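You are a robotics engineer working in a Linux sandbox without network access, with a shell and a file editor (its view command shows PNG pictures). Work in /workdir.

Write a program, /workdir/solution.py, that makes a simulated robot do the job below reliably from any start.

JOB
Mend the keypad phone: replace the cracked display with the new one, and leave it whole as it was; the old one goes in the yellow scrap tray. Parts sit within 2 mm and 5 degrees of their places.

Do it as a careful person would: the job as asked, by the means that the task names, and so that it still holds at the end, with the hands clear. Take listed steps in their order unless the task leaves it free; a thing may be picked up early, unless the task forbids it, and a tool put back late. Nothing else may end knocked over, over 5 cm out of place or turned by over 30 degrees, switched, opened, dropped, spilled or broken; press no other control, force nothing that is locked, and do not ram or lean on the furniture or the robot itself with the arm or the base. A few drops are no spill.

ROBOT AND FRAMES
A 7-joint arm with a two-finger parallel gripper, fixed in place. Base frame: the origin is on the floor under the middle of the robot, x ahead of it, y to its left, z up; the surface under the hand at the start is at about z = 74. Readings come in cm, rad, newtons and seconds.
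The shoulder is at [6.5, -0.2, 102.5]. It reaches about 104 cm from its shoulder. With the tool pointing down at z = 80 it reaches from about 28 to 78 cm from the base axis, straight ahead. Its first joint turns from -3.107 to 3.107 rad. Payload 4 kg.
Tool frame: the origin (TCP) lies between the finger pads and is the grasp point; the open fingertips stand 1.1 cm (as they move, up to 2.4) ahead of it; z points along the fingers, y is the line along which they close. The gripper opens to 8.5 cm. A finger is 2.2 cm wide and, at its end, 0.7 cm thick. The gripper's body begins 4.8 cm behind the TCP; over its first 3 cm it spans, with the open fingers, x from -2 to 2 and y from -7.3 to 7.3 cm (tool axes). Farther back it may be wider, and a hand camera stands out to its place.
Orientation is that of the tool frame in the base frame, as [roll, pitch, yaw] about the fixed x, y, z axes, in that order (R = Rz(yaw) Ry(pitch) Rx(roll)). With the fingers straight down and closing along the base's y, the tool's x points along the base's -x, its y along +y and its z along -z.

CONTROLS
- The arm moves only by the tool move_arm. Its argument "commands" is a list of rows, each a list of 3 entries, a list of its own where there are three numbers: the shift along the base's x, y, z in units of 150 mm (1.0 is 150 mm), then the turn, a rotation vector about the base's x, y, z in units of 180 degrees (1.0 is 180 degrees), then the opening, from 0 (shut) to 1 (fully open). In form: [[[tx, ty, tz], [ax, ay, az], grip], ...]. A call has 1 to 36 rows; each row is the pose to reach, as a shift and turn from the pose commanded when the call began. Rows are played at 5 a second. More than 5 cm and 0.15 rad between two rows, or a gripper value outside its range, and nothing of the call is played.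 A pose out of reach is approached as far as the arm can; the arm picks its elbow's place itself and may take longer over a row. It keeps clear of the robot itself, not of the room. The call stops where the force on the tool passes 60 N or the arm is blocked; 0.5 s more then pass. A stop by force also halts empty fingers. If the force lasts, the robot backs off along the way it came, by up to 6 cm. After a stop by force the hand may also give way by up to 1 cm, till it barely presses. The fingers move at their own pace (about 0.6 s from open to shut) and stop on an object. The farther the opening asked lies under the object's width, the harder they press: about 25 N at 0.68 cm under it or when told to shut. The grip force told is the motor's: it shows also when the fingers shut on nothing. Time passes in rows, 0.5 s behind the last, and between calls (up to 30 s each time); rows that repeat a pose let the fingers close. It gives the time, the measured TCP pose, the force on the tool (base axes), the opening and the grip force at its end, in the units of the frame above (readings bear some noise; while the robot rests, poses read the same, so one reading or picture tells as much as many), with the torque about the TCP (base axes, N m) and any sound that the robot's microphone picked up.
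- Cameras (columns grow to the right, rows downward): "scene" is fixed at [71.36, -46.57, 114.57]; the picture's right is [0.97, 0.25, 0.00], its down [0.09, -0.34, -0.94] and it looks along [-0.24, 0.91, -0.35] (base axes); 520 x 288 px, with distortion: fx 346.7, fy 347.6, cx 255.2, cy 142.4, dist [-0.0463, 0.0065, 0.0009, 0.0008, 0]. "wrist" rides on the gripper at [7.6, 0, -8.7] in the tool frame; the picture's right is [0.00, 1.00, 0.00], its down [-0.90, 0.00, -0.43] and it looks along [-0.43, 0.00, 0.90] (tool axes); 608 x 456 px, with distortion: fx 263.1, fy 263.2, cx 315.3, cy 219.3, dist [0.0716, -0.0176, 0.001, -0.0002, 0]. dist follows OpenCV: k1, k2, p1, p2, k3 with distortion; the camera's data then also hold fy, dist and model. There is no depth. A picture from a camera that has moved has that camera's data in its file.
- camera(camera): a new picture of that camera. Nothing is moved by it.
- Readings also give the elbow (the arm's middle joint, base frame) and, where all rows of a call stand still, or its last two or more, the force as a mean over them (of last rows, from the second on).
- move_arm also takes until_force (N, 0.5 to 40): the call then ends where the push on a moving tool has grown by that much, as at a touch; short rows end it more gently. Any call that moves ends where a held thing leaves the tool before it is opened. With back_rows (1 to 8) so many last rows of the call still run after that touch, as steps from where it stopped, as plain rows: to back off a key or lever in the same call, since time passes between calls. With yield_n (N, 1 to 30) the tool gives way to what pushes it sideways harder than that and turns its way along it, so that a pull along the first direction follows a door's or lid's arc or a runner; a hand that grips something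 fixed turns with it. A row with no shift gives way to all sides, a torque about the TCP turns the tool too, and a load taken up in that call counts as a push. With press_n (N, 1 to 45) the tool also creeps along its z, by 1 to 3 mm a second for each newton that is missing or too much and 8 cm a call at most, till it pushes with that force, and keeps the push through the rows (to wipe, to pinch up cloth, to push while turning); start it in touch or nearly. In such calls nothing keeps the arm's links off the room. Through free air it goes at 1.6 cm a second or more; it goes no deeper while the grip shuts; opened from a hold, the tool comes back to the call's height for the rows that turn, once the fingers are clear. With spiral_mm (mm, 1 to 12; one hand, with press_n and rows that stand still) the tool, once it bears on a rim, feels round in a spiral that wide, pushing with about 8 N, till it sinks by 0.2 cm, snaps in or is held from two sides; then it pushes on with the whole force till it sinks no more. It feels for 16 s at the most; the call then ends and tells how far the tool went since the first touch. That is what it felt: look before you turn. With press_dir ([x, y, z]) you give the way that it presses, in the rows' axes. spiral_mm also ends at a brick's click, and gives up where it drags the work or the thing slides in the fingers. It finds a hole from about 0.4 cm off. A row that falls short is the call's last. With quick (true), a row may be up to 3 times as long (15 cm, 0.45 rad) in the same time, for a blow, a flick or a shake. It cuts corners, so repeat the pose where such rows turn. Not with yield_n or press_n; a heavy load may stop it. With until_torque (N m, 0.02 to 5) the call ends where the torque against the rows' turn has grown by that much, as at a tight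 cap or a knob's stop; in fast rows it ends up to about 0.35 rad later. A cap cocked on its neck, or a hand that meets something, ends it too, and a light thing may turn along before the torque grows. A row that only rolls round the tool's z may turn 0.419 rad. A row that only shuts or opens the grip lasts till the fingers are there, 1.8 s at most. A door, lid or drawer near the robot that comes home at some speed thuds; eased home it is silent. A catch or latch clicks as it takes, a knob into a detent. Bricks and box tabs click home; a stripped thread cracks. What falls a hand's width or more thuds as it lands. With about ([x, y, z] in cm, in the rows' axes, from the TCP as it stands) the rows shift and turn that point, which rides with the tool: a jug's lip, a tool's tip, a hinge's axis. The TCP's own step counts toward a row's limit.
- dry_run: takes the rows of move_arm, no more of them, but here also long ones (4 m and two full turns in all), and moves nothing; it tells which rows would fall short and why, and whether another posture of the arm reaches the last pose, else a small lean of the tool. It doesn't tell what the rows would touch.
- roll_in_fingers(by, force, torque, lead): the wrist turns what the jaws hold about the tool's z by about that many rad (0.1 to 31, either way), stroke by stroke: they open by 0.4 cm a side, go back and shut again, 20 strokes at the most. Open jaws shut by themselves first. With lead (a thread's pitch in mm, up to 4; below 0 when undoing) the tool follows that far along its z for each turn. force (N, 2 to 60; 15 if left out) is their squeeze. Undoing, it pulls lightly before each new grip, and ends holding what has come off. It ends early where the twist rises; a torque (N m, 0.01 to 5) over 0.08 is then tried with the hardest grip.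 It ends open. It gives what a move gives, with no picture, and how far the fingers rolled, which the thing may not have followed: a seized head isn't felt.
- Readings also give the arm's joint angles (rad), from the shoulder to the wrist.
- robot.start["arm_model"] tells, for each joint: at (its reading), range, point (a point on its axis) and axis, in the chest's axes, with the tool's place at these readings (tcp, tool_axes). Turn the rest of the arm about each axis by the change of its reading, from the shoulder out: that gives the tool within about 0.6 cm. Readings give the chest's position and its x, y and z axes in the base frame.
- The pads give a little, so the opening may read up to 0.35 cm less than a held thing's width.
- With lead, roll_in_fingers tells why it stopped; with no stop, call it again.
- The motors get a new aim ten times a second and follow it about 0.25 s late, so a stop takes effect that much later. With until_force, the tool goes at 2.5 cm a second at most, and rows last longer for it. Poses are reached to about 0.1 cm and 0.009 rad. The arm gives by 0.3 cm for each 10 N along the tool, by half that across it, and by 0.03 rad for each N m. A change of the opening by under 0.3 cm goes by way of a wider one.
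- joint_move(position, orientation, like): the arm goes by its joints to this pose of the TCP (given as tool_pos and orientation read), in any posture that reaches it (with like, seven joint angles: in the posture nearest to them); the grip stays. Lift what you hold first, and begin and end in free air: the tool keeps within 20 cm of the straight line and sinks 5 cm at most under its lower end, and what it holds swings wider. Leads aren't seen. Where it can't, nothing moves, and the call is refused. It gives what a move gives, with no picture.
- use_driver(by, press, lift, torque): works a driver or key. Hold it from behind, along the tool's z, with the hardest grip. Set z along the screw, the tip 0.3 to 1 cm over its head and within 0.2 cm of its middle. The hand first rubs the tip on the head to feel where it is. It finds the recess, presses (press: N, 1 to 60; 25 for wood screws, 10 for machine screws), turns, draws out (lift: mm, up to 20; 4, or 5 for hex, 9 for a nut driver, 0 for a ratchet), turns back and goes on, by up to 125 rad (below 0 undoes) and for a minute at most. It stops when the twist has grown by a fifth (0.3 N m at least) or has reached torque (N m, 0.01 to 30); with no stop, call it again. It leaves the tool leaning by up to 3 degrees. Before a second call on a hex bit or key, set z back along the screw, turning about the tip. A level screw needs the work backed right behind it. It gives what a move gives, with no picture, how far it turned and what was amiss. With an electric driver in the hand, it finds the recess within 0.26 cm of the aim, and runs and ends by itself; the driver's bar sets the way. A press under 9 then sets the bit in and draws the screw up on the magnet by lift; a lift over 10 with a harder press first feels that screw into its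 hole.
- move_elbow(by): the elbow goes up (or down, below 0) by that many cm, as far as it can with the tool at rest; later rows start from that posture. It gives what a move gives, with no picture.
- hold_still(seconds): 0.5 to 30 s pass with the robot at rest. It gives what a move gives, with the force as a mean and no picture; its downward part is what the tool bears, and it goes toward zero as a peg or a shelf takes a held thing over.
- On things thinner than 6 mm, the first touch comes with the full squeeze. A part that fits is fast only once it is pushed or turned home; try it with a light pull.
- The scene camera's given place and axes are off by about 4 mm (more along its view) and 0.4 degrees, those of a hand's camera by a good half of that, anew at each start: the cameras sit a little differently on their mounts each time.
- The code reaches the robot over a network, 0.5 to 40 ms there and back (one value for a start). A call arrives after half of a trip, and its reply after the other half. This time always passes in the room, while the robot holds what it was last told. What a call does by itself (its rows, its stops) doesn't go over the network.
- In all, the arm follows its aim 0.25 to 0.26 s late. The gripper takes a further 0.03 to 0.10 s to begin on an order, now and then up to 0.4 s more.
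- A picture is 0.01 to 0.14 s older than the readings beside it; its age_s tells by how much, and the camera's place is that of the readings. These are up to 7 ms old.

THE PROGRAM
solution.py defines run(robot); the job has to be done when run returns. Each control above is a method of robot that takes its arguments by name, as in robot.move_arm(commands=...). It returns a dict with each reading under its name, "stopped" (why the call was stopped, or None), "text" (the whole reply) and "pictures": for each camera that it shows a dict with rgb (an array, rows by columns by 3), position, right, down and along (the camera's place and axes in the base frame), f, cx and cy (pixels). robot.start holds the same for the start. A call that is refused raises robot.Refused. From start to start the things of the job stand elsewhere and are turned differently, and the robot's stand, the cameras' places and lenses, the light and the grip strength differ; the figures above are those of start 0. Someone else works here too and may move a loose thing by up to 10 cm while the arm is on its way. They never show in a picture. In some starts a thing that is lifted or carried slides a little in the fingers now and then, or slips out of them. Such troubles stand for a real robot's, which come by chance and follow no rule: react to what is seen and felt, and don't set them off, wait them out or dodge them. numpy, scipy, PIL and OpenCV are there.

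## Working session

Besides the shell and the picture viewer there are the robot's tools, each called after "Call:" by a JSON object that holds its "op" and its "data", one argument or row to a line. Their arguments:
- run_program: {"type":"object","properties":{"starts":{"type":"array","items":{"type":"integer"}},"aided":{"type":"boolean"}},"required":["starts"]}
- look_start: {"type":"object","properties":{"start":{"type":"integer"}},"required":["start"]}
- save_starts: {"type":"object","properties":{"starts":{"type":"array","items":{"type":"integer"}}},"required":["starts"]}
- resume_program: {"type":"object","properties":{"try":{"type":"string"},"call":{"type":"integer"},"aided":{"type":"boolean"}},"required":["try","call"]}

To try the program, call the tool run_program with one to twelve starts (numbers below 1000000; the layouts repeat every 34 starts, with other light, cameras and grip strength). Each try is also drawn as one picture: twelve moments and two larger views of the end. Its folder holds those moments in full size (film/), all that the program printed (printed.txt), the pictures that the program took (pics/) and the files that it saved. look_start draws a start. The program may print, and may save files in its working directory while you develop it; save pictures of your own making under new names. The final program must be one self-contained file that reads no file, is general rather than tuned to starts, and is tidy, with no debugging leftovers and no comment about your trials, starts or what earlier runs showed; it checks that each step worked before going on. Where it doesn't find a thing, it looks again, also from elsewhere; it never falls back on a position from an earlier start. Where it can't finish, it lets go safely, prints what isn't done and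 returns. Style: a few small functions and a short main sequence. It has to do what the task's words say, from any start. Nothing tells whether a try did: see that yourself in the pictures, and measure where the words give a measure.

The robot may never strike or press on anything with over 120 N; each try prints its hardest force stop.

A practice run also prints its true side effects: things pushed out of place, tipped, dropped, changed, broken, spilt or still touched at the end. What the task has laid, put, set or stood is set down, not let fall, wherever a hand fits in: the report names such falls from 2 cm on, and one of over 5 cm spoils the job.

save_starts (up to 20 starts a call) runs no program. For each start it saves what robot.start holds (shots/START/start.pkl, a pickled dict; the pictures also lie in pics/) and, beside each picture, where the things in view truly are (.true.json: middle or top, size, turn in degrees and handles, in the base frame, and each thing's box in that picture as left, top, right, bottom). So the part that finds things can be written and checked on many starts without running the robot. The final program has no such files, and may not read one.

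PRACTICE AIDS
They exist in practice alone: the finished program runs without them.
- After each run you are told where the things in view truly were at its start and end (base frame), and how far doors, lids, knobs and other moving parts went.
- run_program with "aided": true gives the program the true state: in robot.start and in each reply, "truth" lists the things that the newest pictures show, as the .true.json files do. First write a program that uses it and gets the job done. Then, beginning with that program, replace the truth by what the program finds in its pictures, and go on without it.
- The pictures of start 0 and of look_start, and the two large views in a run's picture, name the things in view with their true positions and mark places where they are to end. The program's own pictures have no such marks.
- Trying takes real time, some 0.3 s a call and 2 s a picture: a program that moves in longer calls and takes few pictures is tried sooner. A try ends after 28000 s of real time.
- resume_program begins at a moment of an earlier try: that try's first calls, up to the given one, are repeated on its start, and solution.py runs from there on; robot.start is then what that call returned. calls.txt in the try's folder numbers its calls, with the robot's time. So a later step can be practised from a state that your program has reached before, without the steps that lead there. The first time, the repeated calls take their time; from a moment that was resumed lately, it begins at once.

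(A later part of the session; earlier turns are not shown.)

View /workdir/pics/a.png

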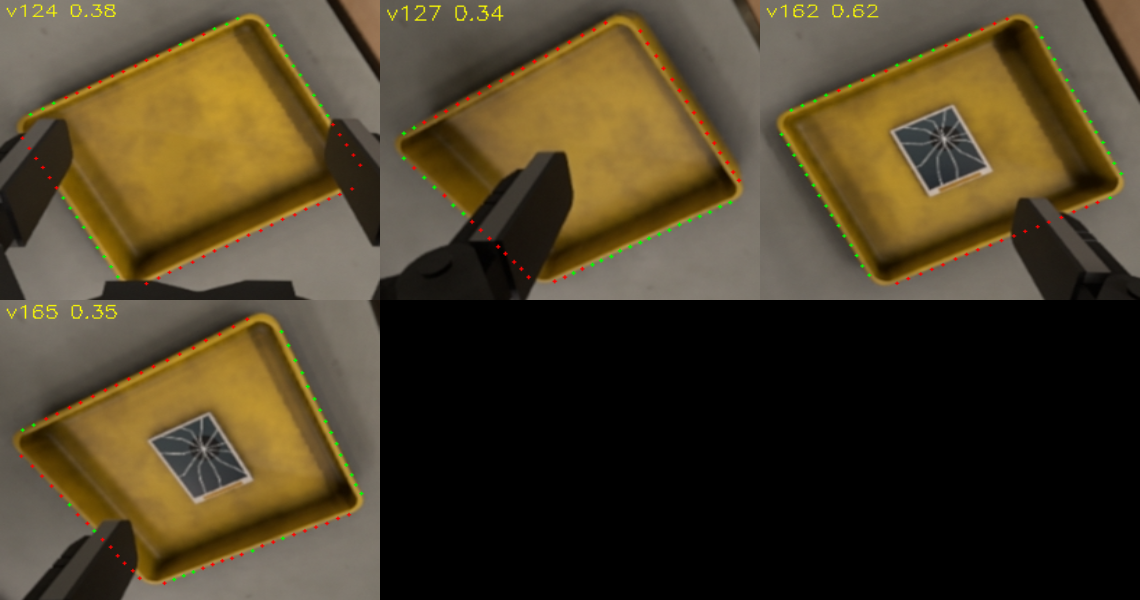

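```bash
cd /workdir; cat dev/build.sh; wc dev/p*.py; cat dev/p1_head.py dev/p2_model.py
```

```text
#!/bin/bash
cd /workdir/dev
if [ "$1" = final ]; then cat p1_head.py p2_model.py p3_vision.py p4_hand.py p5_job.py | grep -v '#D$' > ../solution.py
else cat p1_head.py p2_model.py p3_vision.py p4_hand.py p5_job.py p6_dev.py | sed "s/^INJECT = 0.0/INJECT = ${1:-0.0}/" > ../solution.py; fi
python -m py_compile ../solution.py && wc -l ../solution.py
   58   202  1501 dev/p1_head.py
   64   626  3759 dev/p2_model.py
  173  1146  8739 dev/p3_vision.py
  153   825  6840 dev/p4_hand.py
  378  2453 20139 dev/p5_job.py
   99   495  4315 dev/p6_dev.py
  925  5747 45293 total
"""Replace the cracked display of the clamped keypad phone.

Lengths are in cm, angles in rad, forces in N; poses are 4 x 4 matrices in the base frame.
A thing's own frame lies in the middle of its underside, with y toward the phone's earpiece.
Things are found by fitting their edges to pictures of the wrist camera.
"""
import re
from contextlib import suppress
from dataclasses import dataclass
from itertools import cycle
from typing import Callable

import cv2
import numpy as np
from numpy.linalg import inv, norm
from scipy.ndimage import gaussian_filter1d
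from scipy.optimize import least_squares
from scipy.spatial.transform import Rotation


# ---------------------------------------------------------------- geometry

def pose(xyz=(0, 0, 0), turn=(0, 0, 0)):
    frame = np.eye(4)
    frame[:3, :3] = Rotation.from_rotvec(turn).as_matrix()
    frame[:3, 3] = xyz
    return frame


def apply(frame, points):
    return points @ frame[:3, :3].T + frame[:3, 3]


def turn_of(frame):
    return Rotation.from_matrix(frame[:3, :3]).as_rotvec()


def yaw_of(frame):
    return np.arctan2(frame[1, 0], frame[0, 0])


def tilt_of(frame):
    return np.arccos(min(frame[2, 2], 1))


def level(frame, z=None):
    """The same place and heading without tilt, at height z if that is given."""
    return pose([*frame[:2, 3], frame[2, 3] if z is None else z], [0, 0, yaw_of(frame)])


def raised(frame, by):
    return pose([0, 0, by]) @ frame


def apart(a, b):
    return norm(a[:2, 3] - b[:2, 3])


# ---------------------------------------------------------------- the things

LIGHT, RED, YELLOW, EITHER = range(4)  # what rises across an edge; EITHER: light rises or falls


def outline(half, y0, y1, z, channel, sign, x=0.0, trim=0.25, pitch=0.25):
    """Edge points of a rectangle as rows (x, y, z, nx, ny, channel); sign 1: higher outside."""
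    def spread(a, b):
        return np.linspace(a + trim, b - trim, int((b - a - 2 * trim) / pitch) + 1) if b - a > 2 * trim else []
    sides = [(x + s * half, y, z, s * sign, 0, channel) for y in spread(y0, y1) for s in (-1, 1)]
    ends = [(x + u, y, z, 0, s * sign, channel) for u in spread(-half, half) for y, s in ((y0, -1), (y1, 1))]
    return sides + ends


@dataclass(eq=False)
class Thing:
    name: str
    edges: np.ndarray
    blocks: tuple  # its bulk, as boxes (middle x, middle y, width, length, height); the first is its outline
    turns: tuple = (0, np.pi)  # the headings at which it looks different
    test: Callable = None  # tells it from things with like edges
    seat: tuple = None  # a part's place in the phone's frame
    park: tuple = None  # where a part is laid down meanwhile, out of the way of the others
    grips: tuple = ()  # as (middle x, middle y, turn, width); a part is fitted with the first
    tips: float = 0.12  # height of the gripping fingertips over its underside
    play: float = 0.3  # how far it may slide in the fingers and still be fitted
    rails: float = 0.0  # finger gap at which the tips press its clips home; 0: it has no clips
    at: np.ndarray = None  # where it was last seen

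    def __post_init__(self):
        self.size, self.height = np.array(self.blocks[0][2:4]), max(block[4] for block in self.blocks)

    def depth(self, points):
        """How far under its top the deepest of the points lies."""
        own = apply(inv(self.at), points)
        return max(((height - own[:, 2]) * (abs(own[:, :2] - [x, y]) < [width / 2, length / 2]).all(1)).max()
                   for x, y, width, length, height in self.blocks)


def grips(width, length, aside):
    """Grips across a part's width and, with the hand turned either way, across its length."""
    return ([(0, y, 0, width) for y in (0, -aside, aside)]
            + [(x, 0, turn, length) for x in (0, -0.7, 0.7) for turn in (np.pi / 2, -np.pi / 2)])


SHELL = np.array(outline(1.641, 0.395, 4.59, 1.065, RED, 1) + outline(1.753, -4.904, -0.727, 1.08, RED, 1)
                 + outline(0.6, 5.06, 5.23, 1.11, RED, 1, trim=0.1, pitch=0.12))
RETAINER = np.array(outline(2.076, -2.572, 2.565, 0.63, EITHER, 1) + outline(1.643, -2.165, 2.145, 0.62, EITHER, 1))
GOLD_STRIP = [(x, -2.032, 0.315, 0, -1, YELLOW) for x in np.linspace(-1, 1, 16)]
DISPLAY = np.array(outline(1.635, -1.922, 2.137, 0.3, LIGHT, 1, pitch=0.2) + GOLD_STRIP)
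KEYS = [point for x in (-1.156, 0, 1.156) for y in -1.171 - 0.8175 * np.arange(5)
        for point in outline(0.492, y - 0.318, y + 0.318, 4.46, LIGHT, -1, x, trim=0.18)]
JAW = [point for point in outline(1.686, 5.45, 6.896, 3.075, LIGHT, -1) if point[1] > 5.45]
CLAMP = np.array(KEYS + JAW + outline(5.218, -8.39, 8.415, 1.3, LIGHT, 1, trim=1, pitch=0.8))
CLOSED_PHONE = np.vstack([CLAMP, SHELL + [0, 0, 3.3, 0, 0, 0]])
TRAY = np.array(outline(6.48, -5.48, 5.48, 2.32, YELLOW, -1, trim=1, pitch=0.6))
RETAINER_RIM = np.array(outline(1.86, -2.37, 2.36, 0.63, LIGHT, 1, trim=0, pitch=0.1))[:, :3]

CLAMP_BLOCKS = (0, 0, 10.5, 16.9, 1.3), (0, -1.5, 5, 17, 3.5), (0, -2.8, 3.7, 4.3, 4.5)
TRAY_BLOCKS = ((0, 0, 13, 11, 0.4), *((x, 0, 0.4, 11, 2.4) for x in (-6.3, 6.3)),
               *((0, y, 13, 0.4, 2.4) for y in (-5.3, 5.3)))
SHELL_GRIPS = [(0, y, 0, 5.05) for y in (0, -2.5, 2.5)] + [(0, -0.17, turn, 1.12) for turn in (np.pi / 2, -np.pi / 2)]
```

```bash
cd /workdir; cat dev/p3_vision.py
```

```text
# ---------------------------------------------------------------- vision

def camera_pose(picture):
    frame = pose(picture["position"])
    frame[:3, :3] = np.c_[picture["right"], picture["down"], picture["along"]]
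    return frame


class View:
    """A picture with its lens and the tool pose it was taken from."""

    def __init__(self, picture, tool):
        rgb = picture["rgb"].astype(np.float32) / 255
        light = rgb.mean(2)
        self.maps = [light, rgb[..., 0] - rgb[..., 1], rgb[..., 1] - rgb[..., 2], light]
        self.tool = tool
        self.focal = np.array([picture["f"], picture.get("fy", picture["f"])])
        self.centre = np.array([picture["cx"], picture["cy"]])
        self.dist = picture.get("dist", np.zeros(5))

    def project(self, points, mount):
        """Pixels of base points; far outside the picture for those out of the lens's field."""
        q = apply(inv(self.tool @ mount), points)
        depth = np.maximum(q[..., 2], 1e-3)
        x, y = np.clip(q[..., 0] / depth, -1.5, 1.5), np.clip(q[..., 1] / depth, -1.5, 1.5)
        k1, k2, p1, p2, k3 = self.dist
        r = x * x + y * y
        gain = 1 + r * (k1 + r * (k2 + r * k3))
        bent = np.stack([x * gain + 2 * p1 * x * y + p2 * (r + 2 * x * x),
                         y * gain + 2 * p2 * x * y + p1 * (r + 2 * y * y)], -1)
        return bent * self.focal + self.centre

    def sample(self, channel, pixels):
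        return cv2.remap(self.maps[channel], pixels.astype(np.float32), None, cv2.INTER_CUBIC,
                         borderMode=cv2.BORDER_REPLICATE)

    def shows(self, pixels):
        return ((pixels > 3) & (pixels < np.array(self.maps[0].shape[::-1]) - 4)).all(-1)

    def top_down(self, frame, span, step, mount):
        """Pixels of a square grid that reaches span to each side in the frame's plane."""
        ticks = np.arange(-round(span / step), round(span / step) + 1) * step
        grid = np.stack([*np.meshgrid(ticks, ticks), np.zeros((len(ticks),) * 2)], -1)
        return self.project(apply(frame, grid), mount)


def patches(view, mount, channel, z):
    """Places of the strongly coloured patches at height z around the robot, the largest first."""
    span, step = 85, 0.5
    pixels = view.top_down(pose([0, 0, z]), span, step, mount)
    mask = (view.sample(channel, pixels) > 0.8 * view.sample(LIGHT, pixels) + 0.03) & view.shows(pixels)
    mask = cv2.morphologyEx(mask.astype(np.uint8), cv2.MORPH_CLOSE, np.ones((5, 5)))
    _, _, stats, middles = cv2.connectedComponentsWithStats(mask)
    areas = stats[1:, cv2.CC_STAT_AREA] * step ** 2
    spots = [middles[1 + k] * step - span for k in np.argsort(-areas) if areas[k] > 12]
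    return [pose([*spot, z]) for spot in spots if 20 < norm(spot) < 90]


def cracked(views, mount, at, _):
    """Whether the glass of a display at this pose has lines in it."""
    def roughness(view):
        glass = view.sample(LIGHT, view.top_down(raised(at, 0.3), 1.2, 0.06, mount))
        return (cv2.GaussianBlur(glass, None, 1) - cv2.GaussianBlur(glass, None, 3))[3:-3, 3:-3].std()
    return max(map(roughness, views)) > 0.018


def whole(*sighting):
    return not cracked(*sighting)


def bare_metal(views, mount, at, quality):
    """Whether a retainer at this pose fits beyond doubt or has a rim of an even grey."""
    def unevenness(view):
        pixels = view.project(apply(at, RETAINER_RIM), mount)[None]
        light, red, yellow = (view.sample(channel, pixels) for channel in (LIGHT, RED, YELLOW))
        return np.sqrt(light.var() + np.mean(red ** 2 + yellow ** 2)) / (light.mean() + 0.01)
    return quality > 0.88 or min(map(unevenness, views)) < 0.24


def slopes(views, mount, channel, frame, span, step):
    """A channel's slopes along x and y of the frame's plane: at most 1, and averaged over the views."""
    total, count = 0, 0
    for view in views:
        pixels = view.top_down(frame, span, step, mount)
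        gy, gx = np.gradient(cv2.GaussianBlur(view.sample(channel, pixels), None, 0.8))
        total += np.array([gx, gy]) * view.shows(pixels) / (np.hypot(gx, gy) + 0.025)
        count += view.shows(pixels).astype(np.float32)
    return total / np.maximum(count, 1)


def search(views, mount, edges, frame, span, step):
    """The few best (score, pose) for the edges in the frame's plane, within span and a quarter turn of it."""
    radius, plane = norm(edges[:, :2], axis=1).max(), frame @ pose([0, 0, np.median(edges[:, 2])])
    maps = {channel: slopes(views, mount, int(channel), plane, span + radius + 2 * step, step)
            for channel in set(edges[:, 5])}
    half = round(span / step)
    size, first = 2 * half + 1, maps[edges[0, 5]].shape[1] // 2 - half
    best, yaws = np.zeros((2, size, size), np.float32)
    for yaw in np.linspace(-np.pi / 2, np.pi / 2, 2 * int(radius / step) + 3):
        spin = pose(turn=[0, 0, yaw])[:2, :2]
        cells = np.rint(edges[:, :2] @ spin.T / step).astype(int) + first
        score = np.zeros_like(best)
        for (col, row), (nx, ny), channel in zip(cells, (edges[:, 3:5] @ spin.T).tolist(), edges[:, 5]):
            gx, gy = maps[channel][:, row:row + size, col:col + size]
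            along = nx * gx + ny * gy
            score += np.abs(along) if channel == EITHER else along
        best, yaws = np.maximum(best, score), np.where(score > best, yaw, yaws)
    hits = []
    for _ in range(3):
        row, col = np.unravel_index(best.argmax(), best.shape)
        place = pose([(col - half) * step, (row - half) * step, 0], [0, 0, yaws[row, col]])
        hits.append((best[row, col] / len(edges), frame @ place))
        cv2.circle(best, (int(col), int(row)), round(2 / step), 0, -1)
    return hits


def find_edges(view, mount, edges, frame, reach):
    """For each edge point: the pixel of the nearest strong edge, its normal, and whether one is there."""
    here = view.project(apply(frame, edges[:, :3]), mount)
    tangent = np.c_[edges[:, 4], -edges[:, 3], np.zeros(len(edges))]
    tangent = view.project(apply(frame, edges[:, :3] + 0.05 * tangent), mount) - here
    tangent /= norm(tangent, axis=1, keepdims=True) + 1e-9
    normal = np.c_[tangent[:, 1], -tangent[:, 0]]
    offsets = np.arange(-reach - 2, reach + 2.01, 0.25)
    profile = np.zeros((len(edges), len(offsets)))
    for channel in set(edges[:, 5].astype(int)):
        mine = edges[:, 5] == channel
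        for side in (-1, 0, 1):
            pixels = (here + side * tangent)[:, None] + offsets[:, None] * normal[:, None]
            profile[mine] += view.sample(channel, pixels[mine]) / 3
    slope = gaussian_filter1d(profile, 2.4, axis=1, order=1, mode="nearest") * 4
    slope[edges[:, 5] == EITHER] = np.abs(slope[edges[:, 5] == EITHER])
    before, at, after, offsets = slope[:, :-2], slope[:, 1:-1], slope[:, 2:], offsets[1:-1]
    merit = np.where((at > before) & (at >= after) & (at > 0.008) & (abs(offsets) <= reach), at, 0)
    pick = np.arange(len(edges)), (np.sqrt(merit) * np.exp(-(offsets / reach) ** 2)).argmax(1)
    bend = np.minimum(before[pick] + after[pick] - 2 * at[pick], -1e-9)
    shift = offsets[pick[1]] + 0.125 * (before[pick] - after[pick]) / bend
    return here + shift[:, None] * normal, normal, (merit[pick] > 0) & view.shows(here)


def fit(views, mount, edges, frame, slack, mount_slack=(0,) * 6, reaches=(4, 2.5, 1.5)):
    """Refine a pose (and the camera's mount) within the slacks: shifts and turns in own axes.

    Returns the pose, the mount and how well the pictures bear it out (0 to 1), overall and on its weakest side.
    """
    slacks = np.array([*slack, *mount_slack], float)
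    free = slacks > 0

    def unpack(values):
        change = np.zeros(12)
        change[free] = values * slacks[free]
        return frame @ pose(change[:3], change[3:6]), mount @ pose(change[6:9], change[9:])

    def misses(values):
        thing, camera = unpack(values)
        points = apply(thing, edges[:, :3])
        return np.array([np.where(seen, ((view.project(points, camera) - pixels) * normal).sum(1), 9)
                         for view, (pixels, normal, seen) in zip(views, found)])

    def cost(values):
        miss = misses(values).ravel() / 0.4
        return np.r_[np.sign(miss) * np.sqrt(np.log1p(miss ** 2)), values]

    values = np.zeros(free.sum())
    for reach in reaches:
        thing, camera = unpack(values)
        found = [find_edges(view, camera, edges, thing, reach) for view in views]
        values = least_squares(cost, values, max_nfev=20).x
    borne = (np.abs(misses(values)) < 1.0).mean(0)
    sides = [borne[(edges[:, 3:] == side).all(1)] for side in np.unique(edges[:, 3:], axis=0)]
    return *unpack(values), (borne.mean() + min(side.mean() for side in sides if len(side) > 5)) / 2
```

```bash
cd /workdir; cat dev/p4_hand.py; cat dev/p6_dev.py
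```

```text
# ---------------------------------------------------------------- the hand

OPEN = 8.5
GRIP = pose(turn=np.array([1, 1, 0]) * np.pi / np.sqrt(2))  # the tool's axes in a gripped part's frame
GIVE = np.array([0.015, 0.015, 0.03])  # how far the arm gives per newton
SHOULDER, WRIST, REACH = np.array([6.3, 0, 102.5]), np.array([0, 0, -31]), 71.5
HIGH = 110  # height at which the hand is clear of everything on the bench


class Mishap(Exception):
    """A step went wrong and may be tried again."""


def fingertip(gap):
    """How far the fingertips stand ahead of the TCP."""
    return np.interp(gap, [0, 2, 3.65, 4.22, 5.05, 6, 7.04, 8.52], [2.38, 2.43, 2.3, 2.23, 2.09, 1.9, 1.64, 1.09])


def bearing(frame):
    return np.arctan2(frame[1, 3] - SHOULDER[1], frame[0, 3] - SHOULDER[0])


def least_lean(tools):
    """The smallest lean at which the wrist reaches all the poses that tools(lean) gives."""
    def stretch(lean):
        return max(REACH, *(norm(apply(tool, WRIST) - SHOULDER) for tool in tools(lean)))
    return min(sorted(np.arange(-30, 46) * 0.02, key=abs), key=stretch)


def finger_pose(gap, tips, depth, lean):
    """Tool pose in a part's frame with the fingers' lowest corner at height tips, leaning along y.

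    What of the pads lies within depth over that corner is centred on the part.
    """
    slant = abs(lean) + 1e-6
    aside = np.sign(lean) * max(0, 1.1 * np.cos(slant) - depth / np.tan(slant) / 2)
    return pose([0, aside, tips + 1.1 * np.sin(slant)], [lean, 0, 0]) @ GRIP @ pose([0, 0, -fingertip(gap)])


class Hand:
    """The gripper with its camera, force sensor and microphone. A move that is stopped raises Mishap."""

    def __init__(self, robot):
        self.robot = robot
        self.opening = OPEN
        self.zero = np.zeros(3)
        self.click = None  # the last sound of a clip: "snap" or "pop"
        self.read(robot.start)
        self.mount = inv(self.tool) @ camera_pose(robot.start["pictures"]["wrist"])

    def read(self, reply):
        self.tool = pose(reply["tool_pos"], Rotation.from_euler("xyz", reply["orientation"]).as_rotvec())
        self.gap = reply["finger_gap"]
        self.force = np.array(reply.get("mean force", reply["contact_force"])) - self.zero
        for heard in re.findall(r"heard:.*", reply["text"]):
            self.click = ([self.click] + re.findall("snap|pop", heard))[-1]
        log_reply(self, reply)  #D

    def call(self, control, **arguments):
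        try:
            reply = control(**arguments)
        except self.robot.Refused as refusal:
            raise Mishap(f"a move was refused: {refusal}")
        self.read(reply)
        if reply["stopped"]:
            raise Mishap("the hand was " + reply["stopped"].split(";")[0])

    def shift(self, by=(0, 0, 0), turn=(0, 0, 0), gap=None, step=4.0, hold=0, **options):
        """Move straight by a shift and turn, then stand still for some rows."""
        self.opening = self.opening if gap is None else gap
        count = int(np.clip(np.ceil(max(norm(by) / step, norm(turn) / 0.12)), 1, 36 - hold))
        shares = np.minimum(np.arange(1, count + hold + 1) / count, 1)
        rows = [[(s * np.array(by) / 15).tolist(), (s * np.array(turn) / np.pi).tolist(), self.opening / OPEN]
                for s in shares]
        self.call(self.robot.move_arm, commands=rows, **options)

    def miss(self, goal):
        return goal[:3, 3] - self.tool[:3, 3], turn_of(goal @ inv(self.tool))

    def go(self, goal, **options):
        self.shift(*self.miss(goal), **options)
        by, turn = self.miss(goal)
        if norm(by) > 1.2 or norm(turn) > 0.1:
            raise Mishap("a pose is out of reach")

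    def settle(self, goal, step=0.4):
        """Correct until the tool stands at the goal as closely as the arm can; zero the force there."""
        self.go(goal, step=step, hold=3, until_force=5)
        for _ in range(6):
            by, turn = self.miss(goal)
            by, turn = by * (abs(by) > [0.06, 0.06, 0.1]), turn * (abs(turn) > 0.0055)
            if not by.any() and not turn.any():
                break
            self.shift(0.6 * by, 0.6 * turn, hold=3)
        self.zero, self.force = self.zero + self.force, np.zeros(3)

    def travel(self, goal, floor, gap=None):
        """Go to the goal; the way across stays above the height floor, and a touch ends the way down."""
        floor = max(floor, min(self.tool[2, 3], goal[2, 3]))
        if self.tool[2, 3] < floor - 0.1:
            self.go(raised(self.tool, floor - self.tool[2, 3]), step=1.5)
        self.go(raised(goal, max(0, floor - goal[2, 3])), gap=gap)
        if goal[2, 3] < floor - 0.1:
            self.go(goal, step=0.5, until_force=5)

    def relax(self, push=0.0):
        """Give way until only a downward push is left."""
        for _ in range(5):
            load = self.force - [0, 0, push]
            if abs(load).max() < 1.5:
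                break
            self.shift(0.8 * GIVE * load, hold=3)

    def lower(self, goal, push):
        """Step down along the goal's line, giving way to guides, until it pushes that hard; the height left."""
        while self.force[2] < push:
            by, _ = self.miss(goal)
            if by[2] > 0.6:
                raise Mishap("nothing took the hand's push")
            by = GIVE * self.force if norm(self.force) > 1.5 else 0.6 * by * (abs(by) > 0.06)
            self.shift([*by[:2], -0.1], hold=2)
        return self.tool[2, 3] - goal[2, 3]

    def touch_down(self, floor):
        """Sink slowly until something bears the hand, at most to the height floor."""
        with suppress(Mishap):
            while self.tool[2, 3] > floor and self.force[2] < 3:
                self.shift([0, 0, -3], step=0.1, until_force=2.5)

    def look(self):
        self.shift(hold=1)
        view = View(self.robot.camera(camera="wrist")["pictures"]["wrist"], self.tool)
        log_view(self, view)  #D
        return view

    def viewpoint(self, frame, distance):
        """A tool pose within reach from which the camera looks at the frame's origin."""
        def tool(lean):
            camera = pose(turn=[lean, 0, 0]) @ GRIP @ self.mount
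            camera[:3, 3] = -distance * camera[:3, 2]
            return frame @ camera @ inv(self.mount)
        return tool(least_lean(lambda lean: [tool(lean)]))

    def face(self, heading):
        """Rise, and turn to a heading in an elbow-up posture with a free wrist."""
        self.shift([0, 0, max(0, HIGH - self.tool[2, 3])])
        tool = pose(turn=[0, 0, heading - np.pi / 2]) @ GRIP
        self.call(self.robot.joint_move,
                  position=[SHOULDER[0] + 45 * np.cos(heading), 45 * np.sin(heading), HIGH],
                  orientation=Rotation.from_matrix(tool[:3, :3]).as_euler("xyz").tolist(),
                  like=[heading, 0.6, 0, 1.5, 0, 1.1, 0])




# ---------------------------------------------------------------- dev logging
import pickle, time
np.set_printoptions(precision=2, suppress=True, linewidth=200)
DEV = dict(truth={}, n=0, pics=0, t=0, job=None, verbose=True)
NAMES = {'front shell': ('red front shell', 0), 'retainer': ('display retainer', 0), 'cracked display': ('cracked display', 0), 'new display': ('new display', 0), 'display rest': ('display rest', 0), 'phone': ('clamped keypad phone', 0), 'scrap tray': ('yellow scrap tray', 0)}


def _truth(reply):
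    for t in reply.get('truth') or []:
        old = DEV['truth'].get(t['name'])
        job = DEV['job']
        if old and 'centre' in t and norm(np.subtract(t['centre'], old['centre'])) > 0.25 and not (job and job.part and NAMES[job.part.name][0] == t['name']):
            print('   #%d MOVED' % DEV['n'], t['name'], old['centre'], t['centre'], old['yaw'], t['yaw'], t['tilt'], file=open('log.txt', 'a'))
        DEV['truth'][t['name']] = t


def log_job(job):
    DEV['job'] = job
    robot = job.hand.robot
    camera = robot.camera

    class Wrap:
        def __getattr__(s, k):
            return getattr(robot, k)

        def camera(s, **kw):
            r = camera(**kw); DEV['n'] += 1; _truth(r); DEV['last'] = r
            return r
    job.hand.robot = Wrap()


def log_reply(hand, reply):
    _truth(reply)
    if reply['time_s'] > 0:
        DEV['n'] += 1
    DEV['t'], DEV['grip'] = reply['time_s'], reply['gripper_force']
    ex = [x[:150] for x in reply['text'].split('\n') if x and not x.startswith(('time_s', 'tool_pos', 'orient', 'contact_f', 'ft_t', 'finger_g', 'gripper_f', 'joint a', 'elbow', 'chest', 'joints allow', 'truth', 'mean', 'stops so'))]
    job = DEV['job']
    if job and job.phone.at is not None:
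        T = inv(job.phone.at) @ hand.tool
        tip = apply(T, np.array([0, 0, fingertip(hand.gap)]))
        with open('moves.txt', 'a') as f:
            print(DEV['n'], reply['time_s'], tip, np.degrees(turn_of(T @ inv(GRIP))).round(1), 'F', (inv(job.phone.at)[:3, :3] @ hand.force).round(1), 'gap', hand.gap, hand.tool[:3, 3], 'elbow', reply['elbow'], 'j7', reply['joint angles'][6], ex or '', file=f)
    if ex:
        print('   #%d' % DEV['n'], ex, file=open('log.txt', 'a'))


def log_view(hand, view):
    r = DEV['last']
    job = DEV['job']
    pickle.dump(dict(pic=r['pictures']['wrist'], tool=hand.tool, mount=hand.mount, gap=hand.gap, truth=r.get('truth'), phone=job.phone.at), open('v%03d.pkl' % DEV['n'], 'wb'))


def log(*a, **kw):
    out = []
    job = DEV['job']
    for name, at in kw.items():
        if job.phone.at is not None:
            rel = inv(job.phone.at) @ at
            out += ['rel', rel[:3, 3], np.degrees(turn_of(rel)).round(1)]
        t = DEV['truth'].get(NAMES[name][0])
        if t:
            out += ['ERR', pose(turn=[0, 0, -job.finder.heading])[:3, :3] @ (at[:3, 3] - np.r_[t['centre'][:2], t['foot_top_z'][0]]), 'yaw %.1f' % (np.degrees(yaw_of(at)) - t['yaw']), 'tilt', t['tilt']]
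    print('#%d' % DEV['n'], *['%.2f' % x if isinstance(x, (float, np.floating)) else x for x in a], *out, file=open('log.txt', 'a'))


INJECT = 0.0
RNG = np.random.default_rng()


def inject(job, goal):
    part, hand = job.part, job.hand
    key = part.name, goal[2, 3] > 77
    if RNG.random() > INJECT or DEV.setdefault('inj', []).count(key) >= 1:
        return
    DEV['inj'].append(key)
    a, b = hand.tool @ job.held, goal
    xs = [(inv(job.phone.at) @ f)[0, 3] for f in (a, b)]
    share = RNG.random()
    if RNG.random() < 0.6 and abs(xs[1] - xs[0]) > 5:
        x = RNG.uniform(0.5, 9.5) * np.sign(xs[0] + xs[1])
        share = float(np.clip((x - xs[0]) / (xs[1] - xs[0]), 0, 1))
    mid = pose(share * (b[:3, 3] - a[:3, 3])) @ a @ pose(turn=share * turn_of(inv(a) @ b))
    mid[2, 3] = job.finder.top + CARRY
    tool = mid @ inv(job.held)
    hand.travel(tool, tool[2, 3])
    try:
        hand.shift(gap=hand.gap + 1.5, hold=6)
    except Mishap:
        pass
    hand.look()
    t = DEV['truth'].get(NAMES[part.name][0])
    rel = inv(job.phone.at) @ pose(t['centre'])
    log("INJECT", part.name, (inv(job.phone.at) @ mid)[:2, 3].round(1), '->', rel[:3, 3].round(1), 'yaw', t['yaw'] + 45, 'tilt', t['tilt'])
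    job.part.at = level(hand.tool @ job.held)
    job.part = None
    raise Mishap("injected")
```

```bash
cd /workdir; cat -n dev/p5_job.py | sed -n 1,330p
```

```text
     1	# ---------------------------------------------------------------- finding things
     2	
     3	NEAR, FAR = (17, 0), (27, 0.25)  # distance and lean of the camera's looks
     4	STEREO = ((0.4, -3), (0, 3))  # further lean and sidestep of the two pictures of a look
     5	SWEEP = ((0, 0), (0, -10), (12, -4), (-10, -4), (0, 6))  # where to look round a thing's last place
     6	LEVELS = np.arange(0, 4.3, 0.42)  # heights over the bench at which a part is searched for
     7	FLAT, FREE = [1, 1, 0, 0, 0, 0.1], [1, 1, 1, 0.2, 0.2, 0.2]  # slacks of what stands and of what may lie askew
     8	MOUNT = [0.4, 0.4, 0.4, 0.01, 0.01, 0.01]  # slack of the camera on the hand
     9	TILTS = ((0, 0.45, 0), (0, -0.45, 0), (0, 0.8, 0), (0, -0.8, 0), (0.45, 0, 0), (-0.45, 0, 0))  # of a leaning part
    10	NUDGES = [nudge for way in (*np.eye(3)[:2], *-np.eye(3)[:2])  # out of a fit that has mistaken some of the edges
    11	          for nudge in (pose(0.43 * way), pose(turn=0.25 * way))]
    12	
    13	
    14	def best(hits, count=1):
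    15	    return sorted(hits, key=lambda hit: -hit[0])[:count]
    16	
    17	
    18	class Finder:
    19	    """Finds things on the bench with the hand's camera."""
    20	
    21	    def __init__(self, hand, phone):
    22	        self.hand, self.phone = hand, phone
    23	        self.top, self.heading = 74.0, 0.0  # of the bench; set once the phone is found and felt
    24	        self.views, self.viewed = [], None  # the latest pictures since the last touch, and their aim
    25	
    26	    def spots(self, channel, height):
    27	        """Coloured patches over the bench, as the scene camera sees them, then as the raised hand does."""
    28	        hand, z, ahead = self.hand, self.top + height, bearing(self.hand.tool)
    29	        picture = hand.robot.camera(camera="scene")["pictures"]["scene"]
    30	        yield from patches(View(picture, camera_pose(picture)), np.eye(4), channel, z)
    31	        for turn in (0, -0.7, 0.7):
    32	            hand.face(ahead + turn)
    33	            yield from patches(hand.look(), hand.mount, channel, z)
    34	
    35	    def look_at(self, spot, distance, lean=0.0, aside=0.0, swing=0.0):
    36	        """A picture of a spot; the hand leans back toward the shoulder, or by swing aside of it."""
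    37	        frame = pose(spot[:3, 3], [0, 0, bearing(spot) - np.pi / 2 + swing]) @ pose([aside, 0, 0], [lean, 0, 0])
    38	        tool, floor = self.hand.viewpoint(frame, distance), self.top + 8
    39	        self.hand.travel(raised(tool, max(0, floor - tool[2, 3])), floor, OPEN)
    40	        return self.hand.look()
    41	
    42	    def refine(self, thing, guess):
    43	        """(quality, pose) of the thing in the latest pictures, near a guess."""
    44	        mount, reach = self.hand.mount, 8 if thing.edges is TRAY else 4
    45	        at, _, quality = fit(self.views, mount, thing.edges, guess, FREE if thing.seat else FLAT,
    46	                             reaches=(reach, 2.5, 1.5))
    47	        buried = thing.seat and self.phone.depth(raised(at, thing.height)[None, :3, 3]) > 0.5
    48	        unlike = thing.test and not thing.test(self.views, mount, at, quality)
    49	        if buried or unlike or not -0.4 < at[2, 3] - self.top < 5.5:
    50	            quality = 0
    51	        return quality, at if tilt_of(at) > 0.06 else level(at)
    52	
    53	    def guesses(self, thing, around, span, tilts=((0, 0, 0),)):
    54	        """The likeliest poses of the thing in the latest pictures, within span of a place and at these tilts."""
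    55	        frames = [pose([*around[:2, 3], self.top + z], [0, 0, self.heading]) @ pose(turn=tilt) @ pose(turn=[0, 0, turn])
    56	                  for z in (LEVELS if thing.seat else [0]) for tilt in tilts for turn in thing.turns]
    57	        step = 0.4 if thing.edges is TRAY else 0.15
    58	        hits = [hit for frame in frames for hit in search(self.views, self.hand.mount, thing.edges, frame, span, step)]
    59	        return [at for _, at in best(hits, 15)]
    60	
    61	    def sight(self, thing, guess, distance, lean, swing=0.0):
    62	        """Look at a guessed pose from two sides; (quality, pose) of what there is most like the thing."""
    63	        spot = raised(guess, min(thing.height, 4))
    64	        aim = np.r_[spot[:3, 3], distance, 10 * swing]
    65	        if not self.views or norm(aim - self.viewed) > 3:
    66	            self.views = [self.look_at(spot, distance, lean + more, aside, swing) for more, aside in STEREO]
    67	            self.viewed = aim
    68	        hits = [self.refine(thing, guess)]
    69	        if hits[0][0] < (0.8 if thing.seat else 0.6):
    70	            hits += [self.refine(thing, at) for at in self.guesses(thing, guess, 0.6 * distance)]
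    71	        if thing.seat and best(hits)[0][0] < 0.75:
    72	            hits += [self.refine(thing, at) for at in self.guesses(thing, guess, 3.5, TILTS)]
    73	        if thing.seat and best(hits)[0][0] < 0.95:
    74	            hits += [self.refine(thing, best(hits)[0][1] @ nudge) for nudge in NUDGES]
    75	        log("sight", thing.name, distance, len(hits), best(hits)[0][0], **{thing.name: best(hits)[0][1]})  #D
    76	        return best(hits)[0]
    77	
    78	    def locate(self, thing):
    79	        """Look for a thing where it was last seen, then round there and from other sides."""
    80	        last = pose(thing.at[:3, 3], [0, 0, self.heading])
    81	        looks = [(thing.at, NEAR)] + [(last @ pose([x, y, 0]), FAR) for x, y in SWEEP]
    82	        for (guess, look), swing in zip(looks, cycle((0, 0.6, -0.4))):
    83	            with suppress(Mishap):
    84	                quality, at = self.sight(thing, guess, *look)
    85	                if quality > 0.35:
    86	                    quality, at = self.sight(thing, at, *NEAR, swing)
    87	                if quality > (0.62 if thing.seat else 0.52):
    88	                    thing.at = at
    89	                    return
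    90	        raise Mishap(f"the {thing.name} was not found")
    91	
    92	    def stays(self, thing, view):
    93	        """Whether the picture shows the thing where it was last seen."""
    94	        at, _, quality = fit([view], self.hand.mount, thing.edges, thing.at, FLAT)
    95	        log("stays", thing.name, quality, **{thing.name: at})  #D
    96	        return quality > 0.3 and apart(at, thing.at) < 0.3
    97	
    98	    def calibrate(self, spot):
    99	        """Fit the closed phone and the camera's mount to pictures from all round a spot; the pictures, if it is there."""
   100	        hand = self.hand
   101	        hand.face(bearing(spot))
   102	        view = self.look_at(spot, *FAR)
   103	        frames = [pose([*spot[:2, 3], self.top], [0, 0, bearing(spot) + turn]) for turn in (-np.pi / 2, np.pi / 2)]
   104	        score, at = best(hit for frame in frames for hit in search([view], hand.mount, CLOSED_PHONE, frame, 12, 0.15))[0]
   105	        log("phone score", score, phone=at)  #D
   106	        if score < 0.25:
   107	            return None
   108	        looks = (22, 0, 0, -1.3), (17, 0, 3, -0.7), (18, 0, -5, 0), (18, 0, 5, 0), (17, 0, -3, 0.7), (16, 0, 0, 1.4)
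   109	        views = [self.look_at(raised(at, 4.2), *look) for look in looks]
   110	        at, mount, _ = fit(views, hand.mount, CLOSED_PHONE[len(CLAMP):], at, FLAT, MOUNT, (12, 6, 3))
   111	        at, mount, quality = fit(views, mount, CLOSED_PHONE, at, FLAT, MOUNT, (2, 1.5))
   112	        log("calibration", quality, (inv(hand.mount) @ mount)[:3, 3], phone=at)  #D
   113	        if quality < 0.5:
   114	            return None
   115	        hand.mount, self.phone.at, self.heading = mount, at, yaw_of(at)
   116	        return views
   117	
   118	    def correct_height(self, views, rise):
   119	        """Take the phone in the pictures, and the bench, to be higher by what was felt."""
   120	        self.top += rise
   121	        self.phone.at, self.hand.mount, _ = fit(views, raised(self.hand.mount, -rise), CLOSED_PHONE,
   122	                                                raised(self.phone.at, rise), FLAT, MOUNT, (2, 1.5))
   123	
   124	
   125	# ---------------------------------------------------------------- the job
   126	
   127	CARRY = 4.9  # height over the bench at which a carried part clears the keys
   128	TRIES = 8
   129	
   130	
   131	class Job:
   132	    def __init__(self, robot):
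   133	        self.phone = Thing("phone", CLAMP, CLAMP_BLOCKS)
   134	        self.tray = Thing("scrap tray", TRAY, TRAY_BLOCKS, turns=(0,))
   135	        self.shell = Thing("front shell", SHELL, [(0, 0, 5.05, 11.4, 1.12)], seat=(0, 0, 3.3), park=(19, -7),
   136	                           grips=SHELL_GRIPS, play=1.0, rails=3.7)
   137	        self.retainer = Thing("retainer", RETAINER, [(0, 0, 4.2, 5.15, 0.66)], turns=(0,), test=bare_metal,
   138	                              seat=(0, 2.4, 3.59), park=(11, -4), grips=grips(4.2, 5.15, 1.3), rails=3.3)
   139	        self.old, self.new = (Thing(name, DISPLAY, [(0, 0, 3.6, 4.6, 0.33)], test=test, seat=(0, 2.4, 3.82),
   140	                                    park=(11, 2.5), grips=grips(3.6, 4.6, 1.2), tips=-0.08)
   141	                              for name, test in (("cracked display", cracked), ("new display", whole)))
   142	        self.rest = Thing("display rest", None, [(0, 0, 9, 10, 0.55)])
   143	        self.things = [self.phone, self.tray, self.rest, self.shell, self.retainer, self.old, self.new]
   144	        self.hand = Hand(robot)
   145	        self.finder = Finder(self.hand, self.phone)
   146	        self.bench = None  # the phone's first place, with x toward the tray's side
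   147	        self.part, self.held = None, None  # what the fingers hold, and its pose in the tool frame
   148	        self.tried = []  # the grips that have failed since the last good one
   149	        log_job(self)  #D
   150	
   151	    # ---- places
   152	
   153	    def seat(self, part):
   154	        return self.phone.at @ pose(part.seat)
   155	
   156	    def seated(self, part):
   157	        off = inv(self.seat(part)) @ part.at
   158	        return norm(off[:2, 3]) < 0.15 and abs(off[2, 3]) < 0.25 and norm(turn_of(off)) < 0.05
   159	
   160	    def free_spot(self, part):
   161	        """The free room on the bench between phone and tray that is nearest to the part's parking place."""
   162	        def clear(spot, thing):
   163	            other = inv(spot) @ thing.at
   164	            room = abs(other[:2, 3]) - abs(other[:2, :2]) @ thing.size / 2
   165	            return thing is part or (room > part.size / 2 + [2.5, 1]).any()
   166	        for x, y in sorted(np.mgrid[9:30:0.5, -9:5:0.5].reshape(2, -1).T, key=lambda xy: norm(xy - part.park)):
   167	            spot = pose(apply(self.bench, np.array([x, y, 0])), turn_of(self.phone.at))
   168	            if all(clear(spot, thing) for thing in self.things):
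   169	                return spot
   170	        raise Mishap("there is no free room on the bench")
   171	
   172	    # ---- handling
   173	
   174	    def approach(self, thing, at, tool, height, gap):
   175	        """Stand the fingers a little over a tool pose in the frame at, and see that the thing is still there."""
   176	        self.finder.views = []
   177	        self.hand.travel(at @ raised(tool, height + 0.8), self.finder.top + 8, gap)
   178	        self.hand.settle(at @ raised(tool, height))
   179	        if not self.finder.stays(thing, self.hand.look()):
   180	            raise Mishap(f"the {thing.name} has moved")
   181	
   182	    def choose_grip(self, part):
   183	        """The part's first grip that has not failed and for which other things leave the fingers room."""
   184	        def sunk(grip, out):
   185	            x, y, turn, width = grip
   186	            tips = np.array([(side * (width / 2 + out), along, part.tips) for side in (-1, 1) for along in (-1.2, 0, 1.2)])
   187	            tips = apply(part.at @ pose([x, y, 0], [0, 0, turn]), tips)
   188	            return max(0.2, self.finder.top - tips[:, 2].min(),
   189	                       *(thing.depth(tips) for thing in self.things if thing is not part))
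   190	
   191	        def hindrance(grip):
   192	            twisted = abs(yaw_of(inv(self.phone.at) @ part.at) + grip[2]) > 2.2
   193	            return np.mean([sunk(grip, out) for out in (0.1, 0.6, 1.2, 1.7)]) + twisted + 0.3 * self.tried.count(grip)
   194	        return part.grips[0] if self.seated(part) else min(part.grips, key=hindrance)
   195	
   196	    def pick(self, part, goal):
   197	        """Grip the part so that it can be brought to the goal, and lift it; whether it is fit to be put in."""
   198	        hand, at, grip = self.hand, part.at, self.choose_grip(part)
   199	        x, y, turn, width = grip
   200	        if self.seated(part):
   201	            at = level(at, self.seat(part)[2, 3])
   202	        elif at[2, 3] < self.finder.top + 0.2 and tilt_of(at) < 0.01:
   203	            at = level(at, self.finder.top)
   204	
   205	        def tool(lean):
   206	            return pose([x, y, 0], [0, 0, turn]) @ finger_pose(width, part.tips, part.height - part.tips, lean)
   207	        lean = least_lean(lambda lean: [raised(frame @ tool(lean), z) for frame in (at, goal) for z in (0, 4)])
   208	        log("pick", part.name, "lean", lean, "grip", part.grips.index(grip))  #D
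   209	        self.tried.append(grip)
   210	        self.approach(part, at, tool(lean), part.height + 0.3, width + 1)
   211	        with suppress(Mishap):  # a touch ends the way down
   212	            hand.settle(at @ tool(lean), step=0.15)
   213	        hand.relax()
   214	        if norm(hand.miss(at @ tool(lean))[0]) > part.height - part.tips - 0.15:
   215	            raise Mishap(f"the fingers did not get down beside the {part.name}")
   216	        hand.shift(gap=width - 1, hold=5)
   217	        if abs(hand.gap - width) > 0.3:
   218	            raise Mishap(f"the fingers missed the {part.name}")
   219	        hand.relax()
   220	        self.part, self.held, self.tried = part, inv(hand.tool) @ at, []
   221	        log("gripped", hand.gap, DEV["grip"], hand.force, (inv(at) @ hand.tool @ inv(tool(lean)))[:3, 3])  #D
   222	        hand.shift([0, 0, 1.2], step=0.2)
   223	        hand.click = None
   224	        if hand.force[2] < -5:
   225	            raise Mishap(f"the {part.name} does not come free")
   226	        return grip == part.grips[0]
   227	
   228	    def carry(self, goal):
   229	        """Bring the held part to a little over the goal."""
   230	        tool, clear = goal @ inv(self.held), self.finder.top + CARRY - goal[2, 3]
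   231	        self.hand.travel(raised(tool, min(clear, 3)), tool[2, 3] + clear + 4 * tilt_of(self.hand.tool @ self.held))
   232	
   233	    def sits_right(self, view):
   234	        """Measure anew how the part sits in the fingers; whether it can be fitted so."""
   235	        part, planned = self.part, view.tool @ self.held
   236	        slides = [pose([0, y, z], [tilt, 0, 0]) for tilt in (0, -0.15, 0.15) for z in (0, -0.4) for y in (0, -0.4, 0.4)]
   237	        fits = [fit([view], self.hand.mount, part.edges, planned @ slide, [1, 1, 1, 0.2, 0.02, 0.03]) for slide in slides]
   238	        quality, at = best((quality - 0.1 * norm(at[:3, 3] - planned[:3, 3]), at) for at, _, quality in fits)[0]
   239	        slide = inv(planned) @ at
   240	        log("held", part.name, quality, slide[:3, 3], np.degrees(turn_of(slide)).round(1), **{part.name: at})  #D
   241	        ray = (inv(planned) @ view.tool @ self.hand.mount)[1:3, 3]
   242	        along, across = np.array([ray, [ray[1], -ray[0]]]) @ slide[1:3, 3] / norm(ray)
   243	        if abs(along) < 0.3 and abs(across) < 0.07:  # one picture cannot tell so small a change of distance
   244	            slide = pose([slide[0, 3], 0, 0], [turn_of(slide)[0] * (tilt_of(slide) > 0.03), 0, yaw_of(slide)])
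   245	        if quality > 0.5:
   246	            self.held = self.held @ slide
   247	        return quality > 0.5 and norm(slide[1:3, 3]) < part.play and norm(turn_of(slide)) < 0.12
   248	
   249	    def insert(self):
   250	        """Lower the held part into its seat, and let go."""
   251	        hand, tool = self.hand, self.seat(self.part) @ inv(self.held)
   252	        hand.settle(raised(tool, 1.0 if self.part is self.shell else 0.6))
   253	        high = hand.lower(tool, 7 if self.part.rails else 2.5)
   254	        log("lowered", high, hand.force, hand.click, (inv(tool) @ hand.tool)[:3, 3])  #D
   255	        hand.relax(1.0)
   256	        self.let_go()
   257	
   258	    def put_down(self):
   259	        """Lower what the fingers still hold until it touches, and let go."""
   260	        if self.part and self.hand.gap > self.hand.opening + 0.4:
   261	            self.hand.touch_down(self.finder.top + 1.5)
   262	            log("touched", self.hand.force, **{self.part.name: self.hand.tool @ self.held})  #D
   263	        self.let_go()
   264	
   265	    def let_go(self):
   266	        hand = self.hand
   267	        if self.part:
   268	            self.part.at = level(hand.tool @ self.held)
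   269	        self.part, self.finder.views = None, []
   270	        with suppress(Mishap):
   271	            hand.shift(gap=min(OPEN, hand.gap + 1), hold=3)
   272	            hand.shift([0, 0, 2], step=0.7)
   273	
   274	    def bring(self, part, goal, home=None):
   275	        """Move a part to a goal in its home, or on the bench; there too if the home has moved or the part has slid."""
   276	        if not self.pick(part, goal) and home is self.phone:
   277	            goal, home = self.free_spot(part), None
   278	        inject(self, goal)  #D
   279	        self.carry(goal)
   280	        view = self.hand.look() if home else None
   281	        if home and not self.finder.stays(home, view):
   282	            log("HOME MOVED")  #D
   283	            self.carry(self.free_spot(part))
   284	        elif home is self.phone:
   285	            if self.sits_right(view):
   286	                return self.insert()
   287	            log("REGRIP")  #D
   288	            self.carry(self.free_spot(part))
   289	        self.put_down()
   290	
   291	    def press(self, part, push):
   292	        """Press on the rails of a part in the phone; how much too high they stand."""
   293	        at = self.seat(part) @ pose([0, 0.3 if part is self.shell else 0, 0])
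   294	
   295	        def tool(lean):
   296	            return finger_pose(part.rails, part.height, 0, lean)
   297	        lean = least_lean(lambda lean: [at @ tool(lean)])
   298	        self.approach(self.phone, at, tool(lean), 0.7, part.rails)
   299	        high = self.hand.lower(at @ tool(lean), push)
   300	        log("pressed", high, self.hand.force, self.hand.click)  #D
   301	        self.hand.shift([0, 0, 2], step=0.7)
   302	        return high
   303	
   304	    # ---- the steps: each looks first, and tells that it is done or else acts once
   305	
   306	    def survey(self):
   307	        """Find phone and tray, calibrate the camera on the phone, and feel its height."""
   308	        finder, phone = self.finder, self.phone
   309	        self.tray.at = next(finder.spots(YELLOW, 1.2), None)
   310	        views = next(filter(None, map(finder.calibrate, finder.spots(RED, 4))), None)
   311	        if not views or self.tray.at is None:
   312	            raise Mishap("the phone or the tray was not found")
   313	        finder.correct_height(views, self.press(self.shell, 2))
   314	        self.bench = phone.at @ np.diag([np.sign((inv(phone.at) @ self.tray.at)[0, 3]), 1, 1, 1])
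   315	        log("top", finder.top, phone=phone.at)  #D
   316	        for part in (self.shell, self.retainer, self.old):
   317	            part.at = self.seat(part)
   318	        self.tray.at = pose([*self.tray.at[:2, 3], finder.top], [0, 0, finder.heading])
   319	        self.new.at = raised(pose(0.4 * (phone.at[:3, 3] - self.tray.at[:3, 3])) @ phone.at, 1)
   320	        return True
   321	
   322	    def find_spare(self):
   323	        self.finder.locate(self.new)
   324	        self.rest.at = level(self.new.at, self.finder.top)
   325	        return True
   326	
   327	    def take_off(self, part):
   328	        self.finder.locate(part)
   329	        if part.at[2, 3] < self.finder.top + 2 and apart(part.at, self.phone.at) > 7:
   330	            return True
```

```bash
cd /workdir; cat -n dev/p5_job.py | sed -n '331,$p'
```

```text
   331	        self.finder.locate(self.phone)
   332	        self.bring(part, self.free_spot(part))
   333	
   334	    def scrap(self, part):
   335	        self.finder.locate(self.tray)
   336	        self.finder.locate(part)
   337	        if (abs((inv(self.tray.at) @ part.at)[:3, 3]) < [5, 4, 1]).all():
   338	            return True
   339	        self.bring(part, raised(self.tray.at, 0.4), self.tray)
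   340	
   341	    def put_in(self, part):
   342	        self.finder.locate(self.phone)
   343	        self.finder.locate(part)
   344	        off = inv(self.seat(part)) @ part.at; log("OFF", part.name, off[:3, 3], np.degrees(turn_of(off)))  #D
   345	        if self.seated(part) and (not part.rails or self.press(part, 12) < 0.1 and self.hand.click == "snap"):
   346	            return True
   347	        self.bring(part, self.seat(part), self.phone)
   348	
   349	    def attempt(self, step, *parts):
   350	        """Repeat a step until it is done; whether it is."""
   351	        for _ in range(TRIES):
   352	            try:
   353	                if step(*parts):
   354	                    return True
   355	            except Mishap as mishap:
   356	                print("Mishap:", mishap)
   357	                log("MISHAP", mishap)  #D
   358	                self.put_down()
   359	        return False
   360	
   361	
   362	def run(robot):
   363	    job = Job(robot)
   364	    steps = [("find the phone and the tray", job.survey),
   365	             ("find the new display", job.find_spare),
   366	             ("take off the front shell", job.take_off, job.shell),
   367	             ("take off the retainer", job.take_off, job.retainer),
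   368	             ("put the cracked display in the tray", job.scrap, job.old),
   369	             ("put in the new display", job.put_in, job.new),
   370	             ("clip on the retainer", job.put_in, job.retainer),
   371	             ("clip on the front shell", job.put_in, job.shell)]
   372	    while steps and job.attempt(*steps[0][1:]):
   373	        steps.pop(0)
   374	    with suppress(Mishap):
   375	        job.hand.shift([0, 0, 8], gap=OPEN)
   376	    print("Not done: " + "; ".join(step[0] for step in steps) if steps else "The phone is mended.")
   377	
   378	
```

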